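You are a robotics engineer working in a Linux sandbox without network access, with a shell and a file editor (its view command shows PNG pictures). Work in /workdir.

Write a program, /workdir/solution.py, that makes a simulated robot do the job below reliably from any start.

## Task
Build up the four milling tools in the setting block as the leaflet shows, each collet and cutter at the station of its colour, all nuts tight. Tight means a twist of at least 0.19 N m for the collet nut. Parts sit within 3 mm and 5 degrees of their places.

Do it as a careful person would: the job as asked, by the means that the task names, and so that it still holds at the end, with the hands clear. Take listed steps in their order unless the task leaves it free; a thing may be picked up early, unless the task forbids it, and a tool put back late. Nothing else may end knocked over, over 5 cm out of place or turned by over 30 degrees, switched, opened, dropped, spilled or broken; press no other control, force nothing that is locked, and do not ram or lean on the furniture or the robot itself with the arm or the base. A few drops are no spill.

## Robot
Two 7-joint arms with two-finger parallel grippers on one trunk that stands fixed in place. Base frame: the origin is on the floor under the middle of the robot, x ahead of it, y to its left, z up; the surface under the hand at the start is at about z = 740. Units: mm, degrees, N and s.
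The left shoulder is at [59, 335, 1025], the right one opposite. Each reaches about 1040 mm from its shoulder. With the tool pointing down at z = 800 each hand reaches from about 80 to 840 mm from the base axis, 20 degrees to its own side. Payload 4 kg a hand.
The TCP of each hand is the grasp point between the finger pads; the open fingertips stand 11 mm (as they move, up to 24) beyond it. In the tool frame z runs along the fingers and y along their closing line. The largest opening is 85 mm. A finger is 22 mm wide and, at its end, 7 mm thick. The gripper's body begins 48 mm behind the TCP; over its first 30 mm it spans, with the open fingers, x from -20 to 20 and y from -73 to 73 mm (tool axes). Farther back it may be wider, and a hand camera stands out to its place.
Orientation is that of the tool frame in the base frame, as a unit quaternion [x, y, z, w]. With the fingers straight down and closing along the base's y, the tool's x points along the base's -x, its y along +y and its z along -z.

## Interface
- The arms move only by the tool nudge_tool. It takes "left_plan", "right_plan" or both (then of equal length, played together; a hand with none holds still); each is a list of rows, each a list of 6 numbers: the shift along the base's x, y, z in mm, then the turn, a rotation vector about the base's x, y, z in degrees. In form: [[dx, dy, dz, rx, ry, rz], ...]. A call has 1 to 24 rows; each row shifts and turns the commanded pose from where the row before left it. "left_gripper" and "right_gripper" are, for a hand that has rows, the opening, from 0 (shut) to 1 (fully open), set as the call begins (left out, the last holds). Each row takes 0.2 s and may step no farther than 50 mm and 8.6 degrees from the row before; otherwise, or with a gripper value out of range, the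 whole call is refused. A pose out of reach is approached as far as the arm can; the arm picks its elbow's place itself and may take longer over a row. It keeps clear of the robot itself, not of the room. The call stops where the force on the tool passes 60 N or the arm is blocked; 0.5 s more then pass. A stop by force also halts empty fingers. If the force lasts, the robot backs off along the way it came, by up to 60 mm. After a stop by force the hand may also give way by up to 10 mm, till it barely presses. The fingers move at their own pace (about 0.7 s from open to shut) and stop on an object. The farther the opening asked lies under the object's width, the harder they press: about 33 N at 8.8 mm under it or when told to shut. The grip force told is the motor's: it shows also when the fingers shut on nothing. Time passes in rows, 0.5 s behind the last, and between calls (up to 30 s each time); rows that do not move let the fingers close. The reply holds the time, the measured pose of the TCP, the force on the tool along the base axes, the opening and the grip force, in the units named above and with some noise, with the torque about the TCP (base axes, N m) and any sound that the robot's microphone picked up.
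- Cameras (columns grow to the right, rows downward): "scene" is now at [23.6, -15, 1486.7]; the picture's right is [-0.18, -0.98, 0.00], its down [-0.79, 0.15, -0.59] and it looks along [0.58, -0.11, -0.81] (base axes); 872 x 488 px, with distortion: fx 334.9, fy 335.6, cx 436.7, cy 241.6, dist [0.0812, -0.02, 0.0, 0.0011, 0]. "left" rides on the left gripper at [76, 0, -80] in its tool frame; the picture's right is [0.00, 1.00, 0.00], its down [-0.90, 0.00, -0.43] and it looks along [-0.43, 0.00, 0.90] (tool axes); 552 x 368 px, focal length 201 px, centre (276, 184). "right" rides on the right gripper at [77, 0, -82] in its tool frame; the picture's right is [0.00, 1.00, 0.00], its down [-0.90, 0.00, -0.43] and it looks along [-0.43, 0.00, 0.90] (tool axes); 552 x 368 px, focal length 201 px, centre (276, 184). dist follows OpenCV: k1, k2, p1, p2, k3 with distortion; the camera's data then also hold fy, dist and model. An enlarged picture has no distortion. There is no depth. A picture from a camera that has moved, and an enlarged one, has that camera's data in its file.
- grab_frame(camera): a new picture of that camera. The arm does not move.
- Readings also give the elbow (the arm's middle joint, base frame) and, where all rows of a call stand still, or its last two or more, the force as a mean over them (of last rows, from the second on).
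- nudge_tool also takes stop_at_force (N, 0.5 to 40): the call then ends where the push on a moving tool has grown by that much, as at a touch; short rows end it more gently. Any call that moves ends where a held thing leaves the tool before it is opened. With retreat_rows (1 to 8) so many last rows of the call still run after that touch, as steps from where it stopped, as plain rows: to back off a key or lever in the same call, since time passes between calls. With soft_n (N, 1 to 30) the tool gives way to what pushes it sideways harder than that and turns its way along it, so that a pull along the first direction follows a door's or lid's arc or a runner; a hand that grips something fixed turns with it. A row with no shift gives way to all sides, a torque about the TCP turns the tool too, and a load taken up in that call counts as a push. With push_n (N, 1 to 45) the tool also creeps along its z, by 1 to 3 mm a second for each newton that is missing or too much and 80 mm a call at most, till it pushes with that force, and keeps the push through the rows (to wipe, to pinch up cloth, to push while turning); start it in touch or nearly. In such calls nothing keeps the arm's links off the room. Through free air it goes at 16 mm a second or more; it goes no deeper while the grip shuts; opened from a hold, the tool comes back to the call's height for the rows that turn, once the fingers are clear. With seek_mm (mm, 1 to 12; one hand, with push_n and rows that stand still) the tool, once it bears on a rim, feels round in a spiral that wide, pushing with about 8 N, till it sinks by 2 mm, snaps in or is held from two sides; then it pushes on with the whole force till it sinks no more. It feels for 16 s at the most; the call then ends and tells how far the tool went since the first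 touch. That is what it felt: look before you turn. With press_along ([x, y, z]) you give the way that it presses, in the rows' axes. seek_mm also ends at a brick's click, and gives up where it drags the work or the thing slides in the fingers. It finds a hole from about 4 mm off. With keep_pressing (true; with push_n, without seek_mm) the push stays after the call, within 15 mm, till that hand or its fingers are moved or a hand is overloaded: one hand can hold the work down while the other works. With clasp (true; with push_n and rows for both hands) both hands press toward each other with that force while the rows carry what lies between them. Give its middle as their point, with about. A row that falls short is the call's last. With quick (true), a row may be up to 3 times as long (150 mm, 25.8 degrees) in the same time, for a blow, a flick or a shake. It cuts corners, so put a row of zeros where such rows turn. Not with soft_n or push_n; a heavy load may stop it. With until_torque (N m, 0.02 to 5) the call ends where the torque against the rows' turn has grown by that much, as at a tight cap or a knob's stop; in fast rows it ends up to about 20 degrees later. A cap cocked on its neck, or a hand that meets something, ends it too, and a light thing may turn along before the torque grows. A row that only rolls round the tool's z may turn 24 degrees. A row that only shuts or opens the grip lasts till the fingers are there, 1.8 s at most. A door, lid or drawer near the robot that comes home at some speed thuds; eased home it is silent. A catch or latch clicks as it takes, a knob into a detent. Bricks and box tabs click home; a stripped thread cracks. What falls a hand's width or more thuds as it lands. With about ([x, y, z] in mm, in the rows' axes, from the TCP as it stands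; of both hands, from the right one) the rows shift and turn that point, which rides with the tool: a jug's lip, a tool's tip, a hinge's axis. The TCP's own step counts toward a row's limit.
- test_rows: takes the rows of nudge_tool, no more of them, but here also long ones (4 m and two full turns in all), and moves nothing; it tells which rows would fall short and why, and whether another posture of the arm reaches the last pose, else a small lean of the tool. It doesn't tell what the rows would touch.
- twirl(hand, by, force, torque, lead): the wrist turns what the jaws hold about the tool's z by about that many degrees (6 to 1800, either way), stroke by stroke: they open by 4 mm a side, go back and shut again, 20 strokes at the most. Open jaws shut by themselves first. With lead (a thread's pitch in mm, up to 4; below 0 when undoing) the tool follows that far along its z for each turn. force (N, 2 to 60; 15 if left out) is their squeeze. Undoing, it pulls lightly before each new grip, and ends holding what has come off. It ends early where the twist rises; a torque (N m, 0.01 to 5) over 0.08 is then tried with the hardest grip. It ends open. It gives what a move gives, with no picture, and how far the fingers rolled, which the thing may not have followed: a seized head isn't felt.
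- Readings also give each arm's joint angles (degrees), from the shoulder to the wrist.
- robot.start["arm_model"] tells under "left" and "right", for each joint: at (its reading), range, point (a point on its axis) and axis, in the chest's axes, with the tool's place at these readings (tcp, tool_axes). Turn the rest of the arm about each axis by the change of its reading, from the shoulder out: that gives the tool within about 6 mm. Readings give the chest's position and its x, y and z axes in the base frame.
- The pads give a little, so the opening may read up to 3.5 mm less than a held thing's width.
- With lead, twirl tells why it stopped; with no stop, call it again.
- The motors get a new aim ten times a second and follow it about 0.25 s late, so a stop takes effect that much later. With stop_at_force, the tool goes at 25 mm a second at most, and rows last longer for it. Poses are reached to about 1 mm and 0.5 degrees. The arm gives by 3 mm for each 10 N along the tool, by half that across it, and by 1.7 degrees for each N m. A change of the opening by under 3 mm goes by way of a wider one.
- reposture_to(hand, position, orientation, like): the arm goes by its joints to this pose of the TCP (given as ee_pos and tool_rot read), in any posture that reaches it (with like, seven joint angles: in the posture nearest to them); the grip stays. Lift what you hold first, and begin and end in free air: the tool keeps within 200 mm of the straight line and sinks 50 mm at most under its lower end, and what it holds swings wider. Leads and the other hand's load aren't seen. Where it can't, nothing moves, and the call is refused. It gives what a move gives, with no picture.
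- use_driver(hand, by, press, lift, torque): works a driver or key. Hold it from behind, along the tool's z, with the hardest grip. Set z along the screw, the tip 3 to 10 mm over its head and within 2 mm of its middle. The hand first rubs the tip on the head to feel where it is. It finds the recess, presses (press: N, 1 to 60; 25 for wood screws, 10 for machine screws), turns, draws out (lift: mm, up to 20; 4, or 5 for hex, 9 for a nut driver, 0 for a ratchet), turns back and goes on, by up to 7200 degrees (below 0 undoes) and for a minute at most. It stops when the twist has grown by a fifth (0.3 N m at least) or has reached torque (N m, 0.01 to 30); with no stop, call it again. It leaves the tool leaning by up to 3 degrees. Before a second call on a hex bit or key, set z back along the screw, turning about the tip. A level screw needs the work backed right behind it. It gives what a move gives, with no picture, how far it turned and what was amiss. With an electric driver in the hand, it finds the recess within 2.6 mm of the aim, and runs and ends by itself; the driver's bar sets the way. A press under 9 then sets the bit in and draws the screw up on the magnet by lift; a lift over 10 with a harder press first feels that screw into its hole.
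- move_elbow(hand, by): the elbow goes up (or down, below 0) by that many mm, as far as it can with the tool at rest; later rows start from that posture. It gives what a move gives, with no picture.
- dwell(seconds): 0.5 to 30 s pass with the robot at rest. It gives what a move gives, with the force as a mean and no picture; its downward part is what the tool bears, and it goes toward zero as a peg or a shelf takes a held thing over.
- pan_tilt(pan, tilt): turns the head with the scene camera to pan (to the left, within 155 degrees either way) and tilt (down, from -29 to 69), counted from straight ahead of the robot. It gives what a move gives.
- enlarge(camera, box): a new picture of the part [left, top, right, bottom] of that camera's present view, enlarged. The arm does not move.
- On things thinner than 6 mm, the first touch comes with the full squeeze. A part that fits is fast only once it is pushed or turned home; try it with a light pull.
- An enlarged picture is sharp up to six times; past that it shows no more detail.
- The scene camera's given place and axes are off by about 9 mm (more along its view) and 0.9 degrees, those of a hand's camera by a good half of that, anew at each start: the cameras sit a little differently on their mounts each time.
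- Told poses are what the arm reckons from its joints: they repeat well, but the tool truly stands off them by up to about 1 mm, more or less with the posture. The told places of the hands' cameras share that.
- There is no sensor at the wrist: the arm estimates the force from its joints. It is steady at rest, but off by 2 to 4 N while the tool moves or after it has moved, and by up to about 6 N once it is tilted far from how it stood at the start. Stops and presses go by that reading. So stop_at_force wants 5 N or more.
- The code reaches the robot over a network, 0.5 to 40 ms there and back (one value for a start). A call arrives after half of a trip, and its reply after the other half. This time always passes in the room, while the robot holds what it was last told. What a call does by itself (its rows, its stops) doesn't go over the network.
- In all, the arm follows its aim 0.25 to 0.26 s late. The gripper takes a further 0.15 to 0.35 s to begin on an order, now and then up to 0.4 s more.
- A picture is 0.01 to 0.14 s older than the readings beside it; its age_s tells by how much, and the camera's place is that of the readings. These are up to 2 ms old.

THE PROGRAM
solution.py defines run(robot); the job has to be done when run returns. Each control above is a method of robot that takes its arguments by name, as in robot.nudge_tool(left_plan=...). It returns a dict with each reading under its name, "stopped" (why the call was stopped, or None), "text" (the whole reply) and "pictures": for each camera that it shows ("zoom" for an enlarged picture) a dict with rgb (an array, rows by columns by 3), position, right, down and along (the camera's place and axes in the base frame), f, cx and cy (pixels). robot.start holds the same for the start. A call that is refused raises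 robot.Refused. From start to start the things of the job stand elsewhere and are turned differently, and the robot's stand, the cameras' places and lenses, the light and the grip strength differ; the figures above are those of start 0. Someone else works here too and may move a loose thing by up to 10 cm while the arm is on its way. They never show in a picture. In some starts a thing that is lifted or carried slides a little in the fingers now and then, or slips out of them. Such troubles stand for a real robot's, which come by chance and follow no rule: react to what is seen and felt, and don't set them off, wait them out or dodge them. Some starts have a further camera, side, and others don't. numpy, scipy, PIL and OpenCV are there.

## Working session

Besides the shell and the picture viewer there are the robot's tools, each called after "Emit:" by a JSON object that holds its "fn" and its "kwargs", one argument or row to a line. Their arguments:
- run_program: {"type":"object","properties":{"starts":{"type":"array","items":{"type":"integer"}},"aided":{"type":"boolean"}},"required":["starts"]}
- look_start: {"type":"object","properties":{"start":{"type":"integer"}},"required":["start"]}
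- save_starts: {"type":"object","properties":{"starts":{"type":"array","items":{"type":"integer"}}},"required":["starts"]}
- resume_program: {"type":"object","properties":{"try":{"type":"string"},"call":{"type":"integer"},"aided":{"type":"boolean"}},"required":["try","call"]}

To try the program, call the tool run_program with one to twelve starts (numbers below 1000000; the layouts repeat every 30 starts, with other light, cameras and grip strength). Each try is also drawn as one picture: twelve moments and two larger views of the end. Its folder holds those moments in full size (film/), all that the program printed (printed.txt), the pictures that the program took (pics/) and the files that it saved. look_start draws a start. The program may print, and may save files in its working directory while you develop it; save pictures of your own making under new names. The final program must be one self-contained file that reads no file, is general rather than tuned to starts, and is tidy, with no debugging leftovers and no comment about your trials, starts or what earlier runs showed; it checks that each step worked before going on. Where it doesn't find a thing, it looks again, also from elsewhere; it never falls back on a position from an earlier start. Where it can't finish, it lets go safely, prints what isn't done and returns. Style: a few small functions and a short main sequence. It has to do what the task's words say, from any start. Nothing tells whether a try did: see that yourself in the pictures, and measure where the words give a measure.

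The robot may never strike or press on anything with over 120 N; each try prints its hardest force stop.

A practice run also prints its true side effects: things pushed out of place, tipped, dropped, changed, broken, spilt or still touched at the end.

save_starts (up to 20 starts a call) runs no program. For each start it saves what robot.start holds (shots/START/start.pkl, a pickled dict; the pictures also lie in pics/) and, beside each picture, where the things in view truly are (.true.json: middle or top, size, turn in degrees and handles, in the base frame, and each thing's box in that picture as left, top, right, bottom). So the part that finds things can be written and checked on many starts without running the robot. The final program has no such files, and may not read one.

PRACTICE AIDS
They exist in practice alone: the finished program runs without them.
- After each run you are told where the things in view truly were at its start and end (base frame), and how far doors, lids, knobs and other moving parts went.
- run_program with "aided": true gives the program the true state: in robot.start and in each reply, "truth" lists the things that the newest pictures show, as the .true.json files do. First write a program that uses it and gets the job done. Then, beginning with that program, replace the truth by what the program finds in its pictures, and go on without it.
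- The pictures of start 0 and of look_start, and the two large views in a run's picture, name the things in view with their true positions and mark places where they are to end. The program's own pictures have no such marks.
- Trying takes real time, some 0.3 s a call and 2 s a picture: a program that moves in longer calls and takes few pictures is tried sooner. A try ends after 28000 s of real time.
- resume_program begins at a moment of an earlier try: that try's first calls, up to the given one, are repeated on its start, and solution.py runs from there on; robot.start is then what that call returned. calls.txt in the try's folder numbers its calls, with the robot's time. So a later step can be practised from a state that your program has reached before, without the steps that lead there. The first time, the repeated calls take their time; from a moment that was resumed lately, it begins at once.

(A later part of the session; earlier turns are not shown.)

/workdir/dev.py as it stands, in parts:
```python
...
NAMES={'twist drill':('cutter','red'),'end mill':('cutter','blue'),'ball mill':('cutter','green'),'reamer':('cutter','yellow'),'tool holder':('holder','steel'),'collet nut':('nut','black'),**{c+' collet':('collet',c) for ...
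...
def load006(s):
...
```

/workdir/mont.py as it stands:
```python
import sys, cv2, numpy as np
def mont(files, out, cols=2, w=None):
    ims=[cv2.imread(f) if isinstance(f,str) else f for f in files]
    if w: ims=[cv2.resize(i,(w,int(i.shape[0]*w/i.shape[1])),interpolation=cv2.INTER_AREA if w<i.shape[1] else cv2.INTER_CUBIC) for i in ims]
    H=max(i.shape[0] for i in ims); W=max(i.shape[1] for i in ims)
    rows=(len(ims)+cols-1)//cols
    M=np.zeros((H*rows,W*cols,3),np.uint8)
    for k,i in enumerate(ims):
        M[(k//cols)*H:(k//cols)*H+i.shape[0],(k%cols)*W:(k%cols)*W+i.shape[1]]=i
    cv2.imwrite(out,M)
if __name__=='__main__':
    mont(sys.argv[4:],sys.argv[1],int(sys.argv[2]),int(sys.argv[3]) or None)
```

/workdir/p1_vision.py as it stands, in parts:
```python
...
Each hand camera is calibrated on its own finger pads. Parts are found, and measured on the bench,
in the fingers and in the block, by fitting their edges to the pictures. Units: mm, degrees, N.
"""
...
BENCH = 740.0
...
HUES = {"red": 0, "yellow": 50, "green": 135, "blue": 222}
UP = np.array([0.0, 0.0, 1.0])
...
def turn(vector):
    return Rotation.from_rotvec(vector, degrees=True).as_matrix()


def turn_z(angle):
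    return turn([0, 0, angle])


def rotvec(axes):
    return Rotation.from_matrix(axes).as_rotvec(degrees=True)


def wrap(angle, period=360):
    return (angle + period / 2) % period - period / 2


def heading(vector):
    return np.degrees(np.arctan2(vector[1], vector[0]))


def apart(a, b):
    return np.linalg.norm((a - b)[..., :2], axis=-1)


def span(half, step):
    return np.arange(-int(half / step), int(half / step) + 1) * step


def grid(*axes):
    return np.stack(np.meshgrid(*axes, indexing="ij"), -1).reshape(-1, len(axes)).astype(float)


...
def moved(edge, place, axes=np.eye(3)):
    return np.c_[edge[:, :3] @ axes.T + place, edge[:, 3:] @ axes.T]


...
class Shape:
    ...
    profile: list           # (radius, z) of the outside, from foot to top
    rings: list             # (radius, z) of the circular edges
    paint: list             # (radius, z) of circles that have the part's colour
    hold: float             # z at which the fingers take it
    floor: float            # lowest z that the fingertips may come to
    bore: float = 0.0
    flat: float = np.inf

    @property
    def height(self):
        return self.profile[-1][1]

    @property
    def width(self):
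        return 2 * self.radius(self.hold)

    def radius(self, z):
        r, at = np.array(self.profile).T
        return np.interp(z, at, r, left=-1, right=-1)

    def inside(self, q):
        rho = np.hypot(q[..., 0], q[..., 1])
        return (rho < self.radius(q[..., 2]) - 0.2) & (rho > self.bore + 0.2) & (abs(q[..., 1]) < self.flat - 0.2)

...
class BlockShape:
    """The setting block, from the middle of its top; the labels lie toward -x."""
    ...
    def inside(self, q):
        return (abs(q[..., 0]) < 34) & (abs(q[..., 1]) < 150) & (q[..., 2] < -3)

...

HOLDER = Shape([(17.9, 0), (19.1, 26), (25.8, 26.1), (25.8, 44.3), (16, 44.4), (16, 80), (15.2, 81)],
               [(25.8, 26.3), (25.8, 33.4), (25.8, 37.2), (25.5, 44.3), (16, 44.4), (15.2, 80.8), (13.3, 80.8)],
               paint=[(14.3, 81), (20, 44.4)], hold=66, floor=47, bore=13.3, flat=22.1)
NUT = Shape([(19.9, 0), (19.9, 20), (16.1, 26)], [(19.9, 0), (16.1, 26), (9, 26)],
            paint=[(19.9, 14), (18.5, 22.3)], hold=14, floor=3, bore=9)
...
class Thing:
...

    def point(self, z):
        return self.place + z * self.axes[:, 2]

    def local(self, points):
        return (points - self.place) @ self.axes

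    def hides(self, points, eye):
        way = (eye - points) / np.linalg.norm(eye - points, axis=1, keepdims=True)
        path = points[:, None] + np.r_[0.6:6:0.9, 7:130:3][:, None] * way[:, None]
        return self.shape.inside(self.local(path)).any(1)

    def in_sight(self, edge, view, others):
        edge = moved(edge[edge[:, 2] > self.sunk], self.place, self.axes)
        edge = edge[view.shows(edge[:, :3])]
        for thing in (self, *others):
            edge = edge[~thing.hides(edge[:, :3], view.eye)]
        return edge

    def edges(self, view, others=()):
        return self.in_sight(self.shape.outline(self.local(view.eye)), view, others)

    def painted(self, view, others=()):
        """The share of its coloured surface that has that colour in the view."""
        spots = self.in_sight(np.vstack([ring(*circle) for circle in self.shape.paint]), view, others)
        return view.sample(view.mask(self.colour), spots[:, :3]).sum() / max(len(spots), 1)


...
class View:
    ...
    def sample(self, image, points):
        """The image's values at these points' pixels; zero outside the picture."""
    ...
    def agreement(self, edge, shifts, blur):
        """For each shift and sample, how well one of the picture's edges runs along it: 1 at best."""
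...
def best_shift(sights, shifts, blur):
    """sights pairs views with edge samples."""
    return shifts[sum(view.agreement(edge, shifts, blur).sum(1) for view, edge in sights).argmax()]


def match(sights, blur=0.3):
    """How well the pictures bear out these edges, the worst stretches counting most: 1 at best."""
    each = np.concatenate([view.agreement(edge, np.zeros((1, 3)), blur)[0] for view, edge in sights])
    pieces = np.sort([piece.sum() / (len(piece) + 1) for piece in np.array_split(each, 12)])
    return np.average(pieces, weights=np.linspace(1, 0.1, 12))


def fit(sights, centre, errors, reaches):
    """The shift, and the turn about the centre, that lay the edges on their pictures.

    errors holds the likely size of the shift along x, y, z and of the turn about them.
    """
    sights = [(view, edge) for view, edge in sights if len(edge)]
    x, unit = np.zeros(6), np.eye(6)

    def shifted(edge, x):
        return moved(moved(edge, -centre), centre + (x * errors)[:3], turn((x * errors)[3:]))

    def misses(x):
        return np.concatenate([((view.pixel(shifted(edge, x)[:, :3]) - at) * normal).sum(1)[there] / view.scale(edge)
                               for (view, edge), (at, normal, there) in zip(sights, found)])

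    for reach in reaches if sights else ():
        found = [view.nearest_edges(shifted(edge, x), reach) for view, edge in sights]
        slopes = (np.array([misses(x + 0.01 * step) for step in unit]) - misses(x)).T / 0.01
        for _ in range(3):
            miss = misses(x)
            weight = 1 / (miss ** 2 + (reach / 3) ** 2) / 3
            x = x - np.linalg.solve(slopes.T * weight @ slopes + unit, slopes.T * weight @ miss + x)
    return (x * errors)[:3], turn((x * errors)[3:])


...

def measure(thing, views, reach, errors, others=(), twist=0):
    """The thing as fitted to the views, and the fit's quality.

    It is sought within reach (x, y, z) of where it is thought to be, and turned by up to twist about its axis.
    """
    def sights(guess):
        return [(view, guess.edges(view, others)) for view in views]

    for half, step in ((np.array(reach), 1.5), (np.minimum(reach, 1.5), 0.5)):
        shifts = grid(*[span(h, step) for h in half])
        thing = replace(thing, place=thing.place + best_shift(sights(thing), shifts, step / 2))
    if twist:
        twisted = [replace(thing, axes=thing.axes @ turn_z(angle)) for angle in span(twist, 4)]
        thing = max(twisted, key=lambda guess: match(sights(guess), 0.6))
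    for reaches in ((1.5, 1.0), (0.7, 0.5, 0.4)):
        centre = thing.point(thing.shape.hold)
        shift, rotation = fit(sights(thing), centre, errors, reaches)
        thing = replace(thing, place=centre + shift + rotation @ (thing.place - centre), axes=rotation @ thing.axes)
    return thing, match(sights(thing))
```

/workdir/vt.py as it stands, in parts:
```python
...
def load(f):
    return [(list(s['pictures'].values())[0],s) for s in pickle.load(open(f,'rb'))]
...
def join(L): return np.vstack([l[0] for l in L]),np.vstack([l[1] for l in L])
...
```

View /workdir/v/a.png

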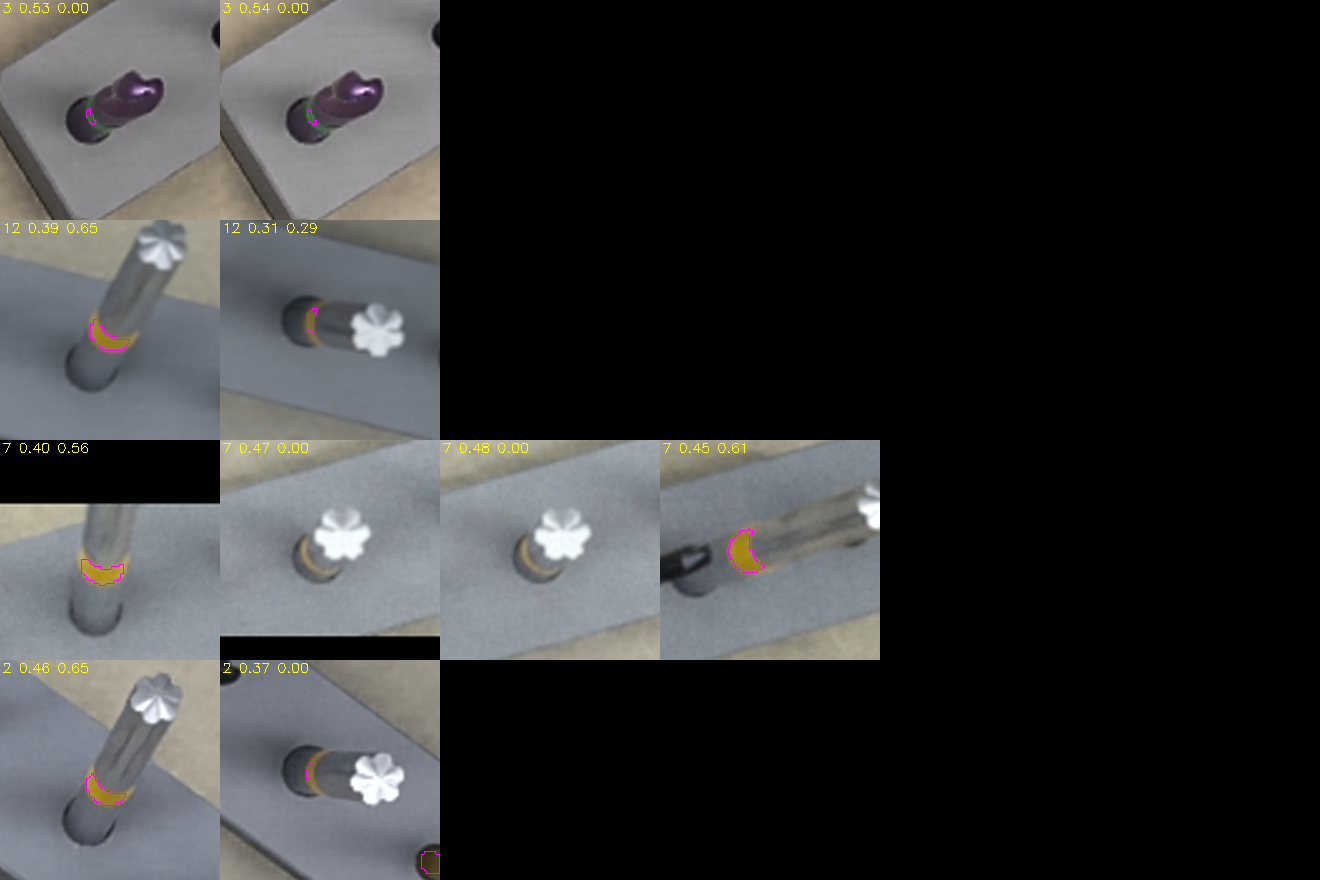

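```bash
cd /workdir && df -h . | tail -1 && rm -f fing.pkl && python3 - <<'E'
import pickle
for s in range(20):
    d=pickle.load(open(f'shots/{s}/start.pkl','rb'))
    print(s,[(k,p['rgb'].shape[1],round(p['f']),'dist' in p) for k,p in d['pictures'].items() if k in('left','right')],d['chest position'],d['right_ee_pos'],d['right_grip_width']) if s%4==0 or any('dist' in d['pictures'][k] or d['pictures'][k]['rgb'].shape[1]!=552 for k in('left','right')) else 0
s=open('p1_vision.py').read()
def rep(a,b):
    global s
    assert s.count(a)==1,(s.count(a),a); s=s.replace(a,b)
rep('return np.degrees(np.arctan2(vector[1], vector[0]))','return np.degrees(np.arctan2(vector[..., 1], vector[..., 0]))')
rep('''def fit(sights, centre, errors, reaches):''','''def fit(sights, centre, errors, reaches, frame=np.eye(3)):''')
rep('''    errors holds the likely size of the shift along x, y, z and of the turn about them.''','''    errors holds the likely size of the shift along the frame's x, y, z and of the turn about them.''')
rep('''    def shifted(edge, x):
        return moved(moved(edge, -centre), centre + (x * errors)[:3], turn((x * errors)[3:]))
''','''    def motion(x):
        return frame @ (x * errors)[:3], turn(frame @ (x * errors)[3:])

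    def shifted(edge, x):
        shift, rotation = motion(x)
        return moved(moved(edge, -centre), centre + shift, rotation)
''')
rep('''    return (x * errors)[:3], turn((x * errors)[3:])
''','''    return motion(x)
''')
s=s[:s.index('def measure(')]+'''def measure(things, views, reach, errors, others=(), twist=0, frame=np.eye(3)):
    """The things as fitted to the views, moved as one, and the fit's quality.

    They are sought within reach along the frame's axes, and turned by up to twist about the first one's axis.
    """
    def sights(group):
        return [(view, np.vstack([thing.edges(view, [*others, *group]) for thing in group])) for view in views]

    def carried(shift, rotation=np.eye(3)):
        centre = things[0].point(things[0].shape.hold)
        return [replace(thing, place=centre + shift + rotation @ (thing.place - centre), axes=rotation @ thing.axes)
                for thing in things]

    for half, step in ((reach, 1.5), (np.minimum(reach, 1.5), 0.5)):
        things = carried(best_shift(sights(things), grid(*[span(h, step) for h in half]) @ frame.T, step / 2))
    if twist:
        twisted = [carried(0, turn(angle * things[0].axes[:, 2])) for angle in span(twist, twist / 12)]
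        things = max(twisted, key=lambda group: match(sights(group), 0.6))
    for reaches in ((1.5, 1.0), (0.7, 0.5, 0.4)):
        things = carried(*fit(sights(things), things[0].point(things[0].shape.hold), errors, reaches, frame))
    return things, match(sights(things), 0.5)
'''
rep('''        for thing in (self, *others):
''','''        for thing in {self, *others}:
''')
rep('''        path = points[:, None] + np.r_[0.6:6:0.9, 7:130:3][:, None] * way[:, None]
        return self.shape.inside(self.local(path)).any(1)
''','''        path = self.local(points)[:, None] + np.r_[0.6:6:0.9, 7:130:3][:, None] * (way @ self.axes)[:, None]
        return self.shape.inside(path).any(1)
''')
open('p1_vision.py','w').write(s)
E
cat > p2_find.py <<'E'


def bench_spots(step, z):
    return grid(np.arange(*AREA[0], step), np.arange(*AREA[1], step), [z])


def as_map(values, step=CELL):
    return values.reshape(len(np.arange(*AREA[0], step)), -1)


def find_block(views):
    """The block, found by its row of four coloured labels; or None."""
    spots = bench_spots(CELL, BENCH + BLOCK.height + BLOCK.label[2])
    shares = [ndimage.uniform_filter(as_map(np.any([view.sample(view.mask(colour), spots) for view in views], 0)) * 1.0,
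                                     (20 // CELL, 60 // CELL)) for colour in SIZES]
    best, block = 2.0, None
    for yaw in span(45, 1.5):
        score = sum(ndimage.shift(share, -(turn_z(yaw) @ station)[:2] / CELL, order=1)
                    for share, station in zip(shares, BLOCK.stations.values()))
        if score.max() > best:
            best = score.max()
            block = Thing("block", "steel", BLOCK, spots[score.argmax()] - turn_z(yaw) @ BLOCK.label, turn_z(yaw))
    if block:
        views = [view for view in views if apart(view.eye, block.place) < 300]
        for reach in (9, 3):
            [block], quality = measure([block], views, (reach, reach, 0), [3, 3, 0, 0, 0, 1], twist=reach / 2)
        return block if quality > 0.15 else None


def patches(view, part):
    """The pixels at and around patches of the part's colour that are not too large for it."""
    mask = view.mask(part.colour).astype(np.uint8)
    if part.colour in HUES:
        _, labels, sizes, _ = cv2.connectedComponentsWithStats(mask)
        limit = (1.5 * part.shape.width + 15) * view.f / (view.eye[2] - BENCH - 40)
        mask = mask * (sizes[:, 2:4].max(1) < limit)[labels]
    return cv2.dilate(mask, np.ones((13, 13)))


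def evidence(view, part, others, blur):
    return match([(view, part.edges(view, others))], blur) * np.sqrt(part.painted(view, others))


def guesses(view, part, block):
    """Scored guesses at where the view shows the part, turned as it is and at its height."""
    mark = part.shape.paint[0][1] * part.axes[:, 2]
    spots = bench_spots(2.5, part.place[2] + mark[2])
    spots = spots[view.sample(patches(view, part), spots) > 0]
    cells = spots // 40 @ [1000, 1, 0]
    for cell in np.unique(cells):
        feet = spots[cells == cell] - mark
        edge = replace(part, place=feet.mean(0)).edges(view)
        scores = view.agreement(edge, feet - feet.mean(0), 1.2).sum(1) / (20 + len(edge))
        guess = replace(part, place=feet[scores.argmax()])
        if scores.max() > 0.1 and not BLOCK.inside(block.local(guess.middle)):
            yield evidence(view, guess, [block], 1.2), guess


def sightings(view, rests, block):
    """The best guesses in the view, each fitted and scored. rests holds the part in each way that it may be resting."""
    tried = []
    for score, guess in sorted((hit for rest in rests for hit in guesses(view, rest, block)), key=lambda hit: -hit[0]):
        if score > 0.06 and len(tried) < 5 and all(apart(guess.middle, other) > 8 for other in tried):
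            tried.append(guess.middle)
            swing = 6 * guess.lies
            [guess], _ = measure([guess], [view], (2, 2, 0), [2, 2, 0.5, swing / 2, swing / 2, 3 + swing], [block],
                                 twist=90 * (guess.kind == "holder"))
            yield evidence(view, guess, [block], 0.6), guess, view


def search(views, rests, block):
    """Where the views show such a part, the surest first. A second viewpoint that agrees makes it surer."""
    hits = sorted(((score, part, view.eye) for view in views for score, part, view in sightings(view, rests, block)),
                  key=lambda hit: -hit[0])
    found = []
    for score, part, eye in hits:
        if all(apart(part.middle, other.middle) > 20 for _, other in found):
            second = [more for more, other, elsewhere in hits
                      if np.linalg.norm(part.middle - other.middle) < 7 and apart(eye, elsewhere) > 50]
            found.append((score + max(second, default=0) / 2, part))
    return sorted(found, key=lambda hit: -hit[0])


def resting(part, fallen):
    """The part at the height at which it would stand, or else lie."""
    shape = part.shape
    if not fallen:
        racked = part.kind == "cutter"
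        return [replace(part, place=(BENCH + 4 * racked) * UP, axes=np.eye(3), sunk=25 if racked else -np.inf)]
    slope, height = (6.5, 9.6) if part.kind == "collet" else (0, min(shape.flat + 2, max(shape.profile)[0]))
    rests = [replace(part, place=(BENCH + height) * UP, axes=turn_z(yaw) @ turn([0, 90 - slope, 0]), sunk=-np.inf)
             for yaw in range(0, 360, 15)]
    if part.kind == "nut":
        rests.append(replace(part, place=(BENCH + shape.height) * UP, axes=turn([180, 0, 0])))
    return rests


def clutter_map(views):
    """For each cell of the bench, how high something may stand on it: no view shows bare bench through it."""
    hidden, heights = True, 0.0
    for z in range(0, 260, 10):
        spots = bench_spots(CELL, BENCH + z)
        hidden &= ~np.any([view.sample(view.mask("bench"), spots) for view in views], 0)
        heights = heights + 10 * as_map(hidden)
    taken = ndimage.binary_opening(heights > 0, np.ones((3, 3)))
    return BENCH + taken * np.clip(heights, 25, 25 + 2.5 * CELL * np.maximum(ndimage.distance_transform_edt(taken) - 2, 0))
E
python3 - <<'E'
s=open('/workdir/p1_vision.py').read()
def rep(a,b):
    global s
    assert s.count(a)==1,(s.count(a),a); s=s.replace(a,b)
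rep('''SIZES =''','''AREA, CELL = ((180, 1060), (-920, 680)), 4                     # the part of the bench that is mapped, and its cells
SIZES =''')
rep('HOLDER = Shape','BLOCK = BlockShape()\nHOLDER = Shape')
rep('''    def point(self, z):''','''    @property
    def lies(self):
        return abs(self.axes[2, 2]) < 0.7

    def point(self, z):''')
open('/workdir/p1_vision.py','w').write(s)
E
cat > t.py <<'E'
exec(open('dev.py').read())
P=[Thing('holder','steel',HOLDER),Thing('nut','black',NUT)]+[Thing(k,c,f(d)) for k,f in(('collet',collet),('cutter',cutter)) for c,d in SIZES.items()]
for s in map(int,sys.argv[1:]):
    wide,tiles,T=load006(s); t=time.time(); ims=[]
    b=find_block(tiles); print('start',s,b.place,rotvec(b.axes),round(time.time()-t,1))
    H=clutter_map(wide); cv2.imwrite(f'v/h{s}.png',cv2.applyColorMap(np.uint8(np.clip((H-BENCH)*1.3,0,255))[::-1,::-1],cv2.COLORMAP_TURBO))
    out=[]
    for p in P:
      for fallen in ([0,1] if (s,p.kind,p.colour) in((2,'collet','green'),(3,'collet','red'),(18,'cutter','blue')) else [0]):
        t=time.time(); n=4 if p.kind in('holder','nut') else 1
        F=search(tiles,resting(p,fallen),b)
        TT=[t for t in T if NAMES.get(t['name'])==(p.kind,p.colour)]
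        o=[]
        for sc,g in F[:n+1]:
            tt=min(TT,key=lambda t:apart(np.array(t['centre']),g.middle)); d=apart(np.array(tt['centre']),g.middle)
            o.append(f"{sc:.2f}:"+(f"{d:.0f}"+(f"y{wrap(heading(g.axes[:,0])-tt['yaw'],180):.0f}" if p.kind=='holder' else '') if d<15 else 'X'))
        out.append(f"{p.kind[:3]}{p.colour[0]}{'L'*fallen} "+' '.join(o)+f' {time.time()-t:.0f}s')
    print(' | '.join(out))
E
python3 t.py 1 3 12 > v/l1.txt & python3 t.py 2 7 18 > v/l2.txt; wait; cat v/l1.txt v/l2.txt; python3 mont.py v/a.png 3 600 v/h{1,2,3,7,12,18}.png
```

```text
/dev/vda        252G  1.9G   80G   3% /
0 [('right', 552, 201, False), ('left', 552, 201, False)] [0.0, -0.2, 1024.6] [506.5, -197.1, 1025.3] 85.2
4 [('right', 552, 201, False), ('left', 552, 201, False)] [0.1, -0.0, 1024.7] [374.9, -28.0, 1063.9] 85.2
8 [('right', 552, 201, False), ('left', 552, 201, False)] [0.1, 0.0, 1024.8] [514.2, -175.5, 1020.2] 85.3
12 [('right', 552, 201, False), ('left', 552, 201, False)] [-0.1, -0.0, 1024.7] [431.8, -159.2, 1087.1] 85.1
16 [('right', 552, 201, False), ('left', 552, 201, False)] [-0.0, 0.0, 1024.7] [373.6, -40.7, 1026.9] 85.3
start 1 [ 580.3  -199.89  779.  ] [ 0.    0.   -0.04] 1.6
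hols 1.11:2y2 1.07:2y5 1.00:1y-2 1.00:2y-1 0.30:X 10s | nutb 0.86:1 0.84:0 0.80:0 0.72:2 0.31:X 5s | colr 0.99:2 0.44:X 1s | colb 1.18:1 0.37:X 2s | colg 1.04:1 0.21:X 3s | coly 0.80:1 0.19:X 3s | cutr 0.79:2 0.32:X 3s | cutb 0.54:2 0.26:X 3s | cutg 0.75:2 0.16:X 2s | cuty 0.60:2 0.12:X 1s
start 3 [ 680.23 -250.4   779.  ] [0.   0.   0.17] 2.1
hols 1.14:1y-3 1.04:1y-4 1.01:1y-8 0.98:1y9 0.28:X 11s | nutb 1.26:1 1.24:1 1.19:1 1.17:1 0.32:X 5s | colr 0.71:2 0.38:X 1s | colrL 0.43:X 0.33:X 30s | colb 1.24:2 0.30:X 1s | colg 0.69:1 0.19:X 0s | coly 0.87:1 0.16:X 0s | cutr 0.47:1 0.17:X 0s | cutb 0.59:2 0.41:X 1s | cutg 0.11:X 0.11:X 0s | cuty 0.30:2 0.19:X 0s
start 12 [ 583.11 -201.07  779.  ] [ 0.    0.   -0.17] 1.7
hols 1.19:1y-2 1.17:3y1 1.09:1y-3 0.62:2y-13 0.31:X 9s | nutb 1.25:1 1.19:2 0.86:1 0.76:0 0.44:X 4s | colr 1.14:4 0.27:X 1s | colb 0.79:2 0.36:X 1s | colg 0.55:3 0.22:X 0s | coly 0.80:3 0.19:X 1s | cutr 0.76:5 0.22:X 1s | cutb 0.56:6 0.20:X 1s | cutg 0.78:4 0.23:X 0s | cuty 0.44:X 0.29:5 0s
start 2 [ 629.06 -251.05  779.  ] [ 0.    0.   -0.02] 1.7
hols 1.08:2y3 0.94:1y3 0.88:2y-0 0.72:1y2 0.28:X 9s | nutb 1.23:2 1.23:1 1.19:1 1.12:2 0.36:X 4s | colr 0.71:2 0.30:X 1s | colb 0.80:1 0.27:X 2s | colg 0.19:X 2s | colgL 0.60:2 0.19:X 29s | coly 1.16:4 1s | cutr 0.83:3 0.10:X 1s | cutb 0.79:2 0.21:X 1s | cutg 0.81:3 0.09:X 1s | cuty 0.41:X 0.37:2 1s
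start 7 [ 630.23 -249.57  779.  ] [0.   0.   0.18] 1.8
hols 1.09:1y1 1.03:1y4 1.02:1y-1 1.01:2y1 0.26:X 12s | nutb 1.26:1 1.17:1 1.11:1 0.80:1 0.31:X 5s | colr 0.98:2 0.28:X 3s | colb 1.15:0 0.30:X 3s | colg 1.03:2 0.17:X 1s | coly 0.81:2 2s | cutr 0.72:2 0.11:X 4s | cutb 0.52:3 0.35:X 2s | cutg 0.74:2 0.11:X 1s | cuty 0.52:3 0.14:X 1s
start 18 [ 630.14 -299.92  779.  ] [ 0.    0.   -0.08] 1.7
hols 1.11:2y-0 1.00:1y-1 0.98:1y3 0.72:1y2 0.30:X 9s | nutb 1.22:2 1.21:2 1.18:1 0.73:0 0.45:X 4s | colr 0.76:0 0.27:X 3s | colb 1.20:0 0.21:X 1s | colg 0.66:1 0.20:X 0s | coly 0.67:1 0.23:X 0s | cutr 0.75:1 0.18:X 0s | cutb 0.93:1 0.22:X 1s | cutbL 0.35:X 0.32:X 11s | cutg 0.49:2 0.08:X 0s | cuty 0.40:2 0.33:X 0s
```

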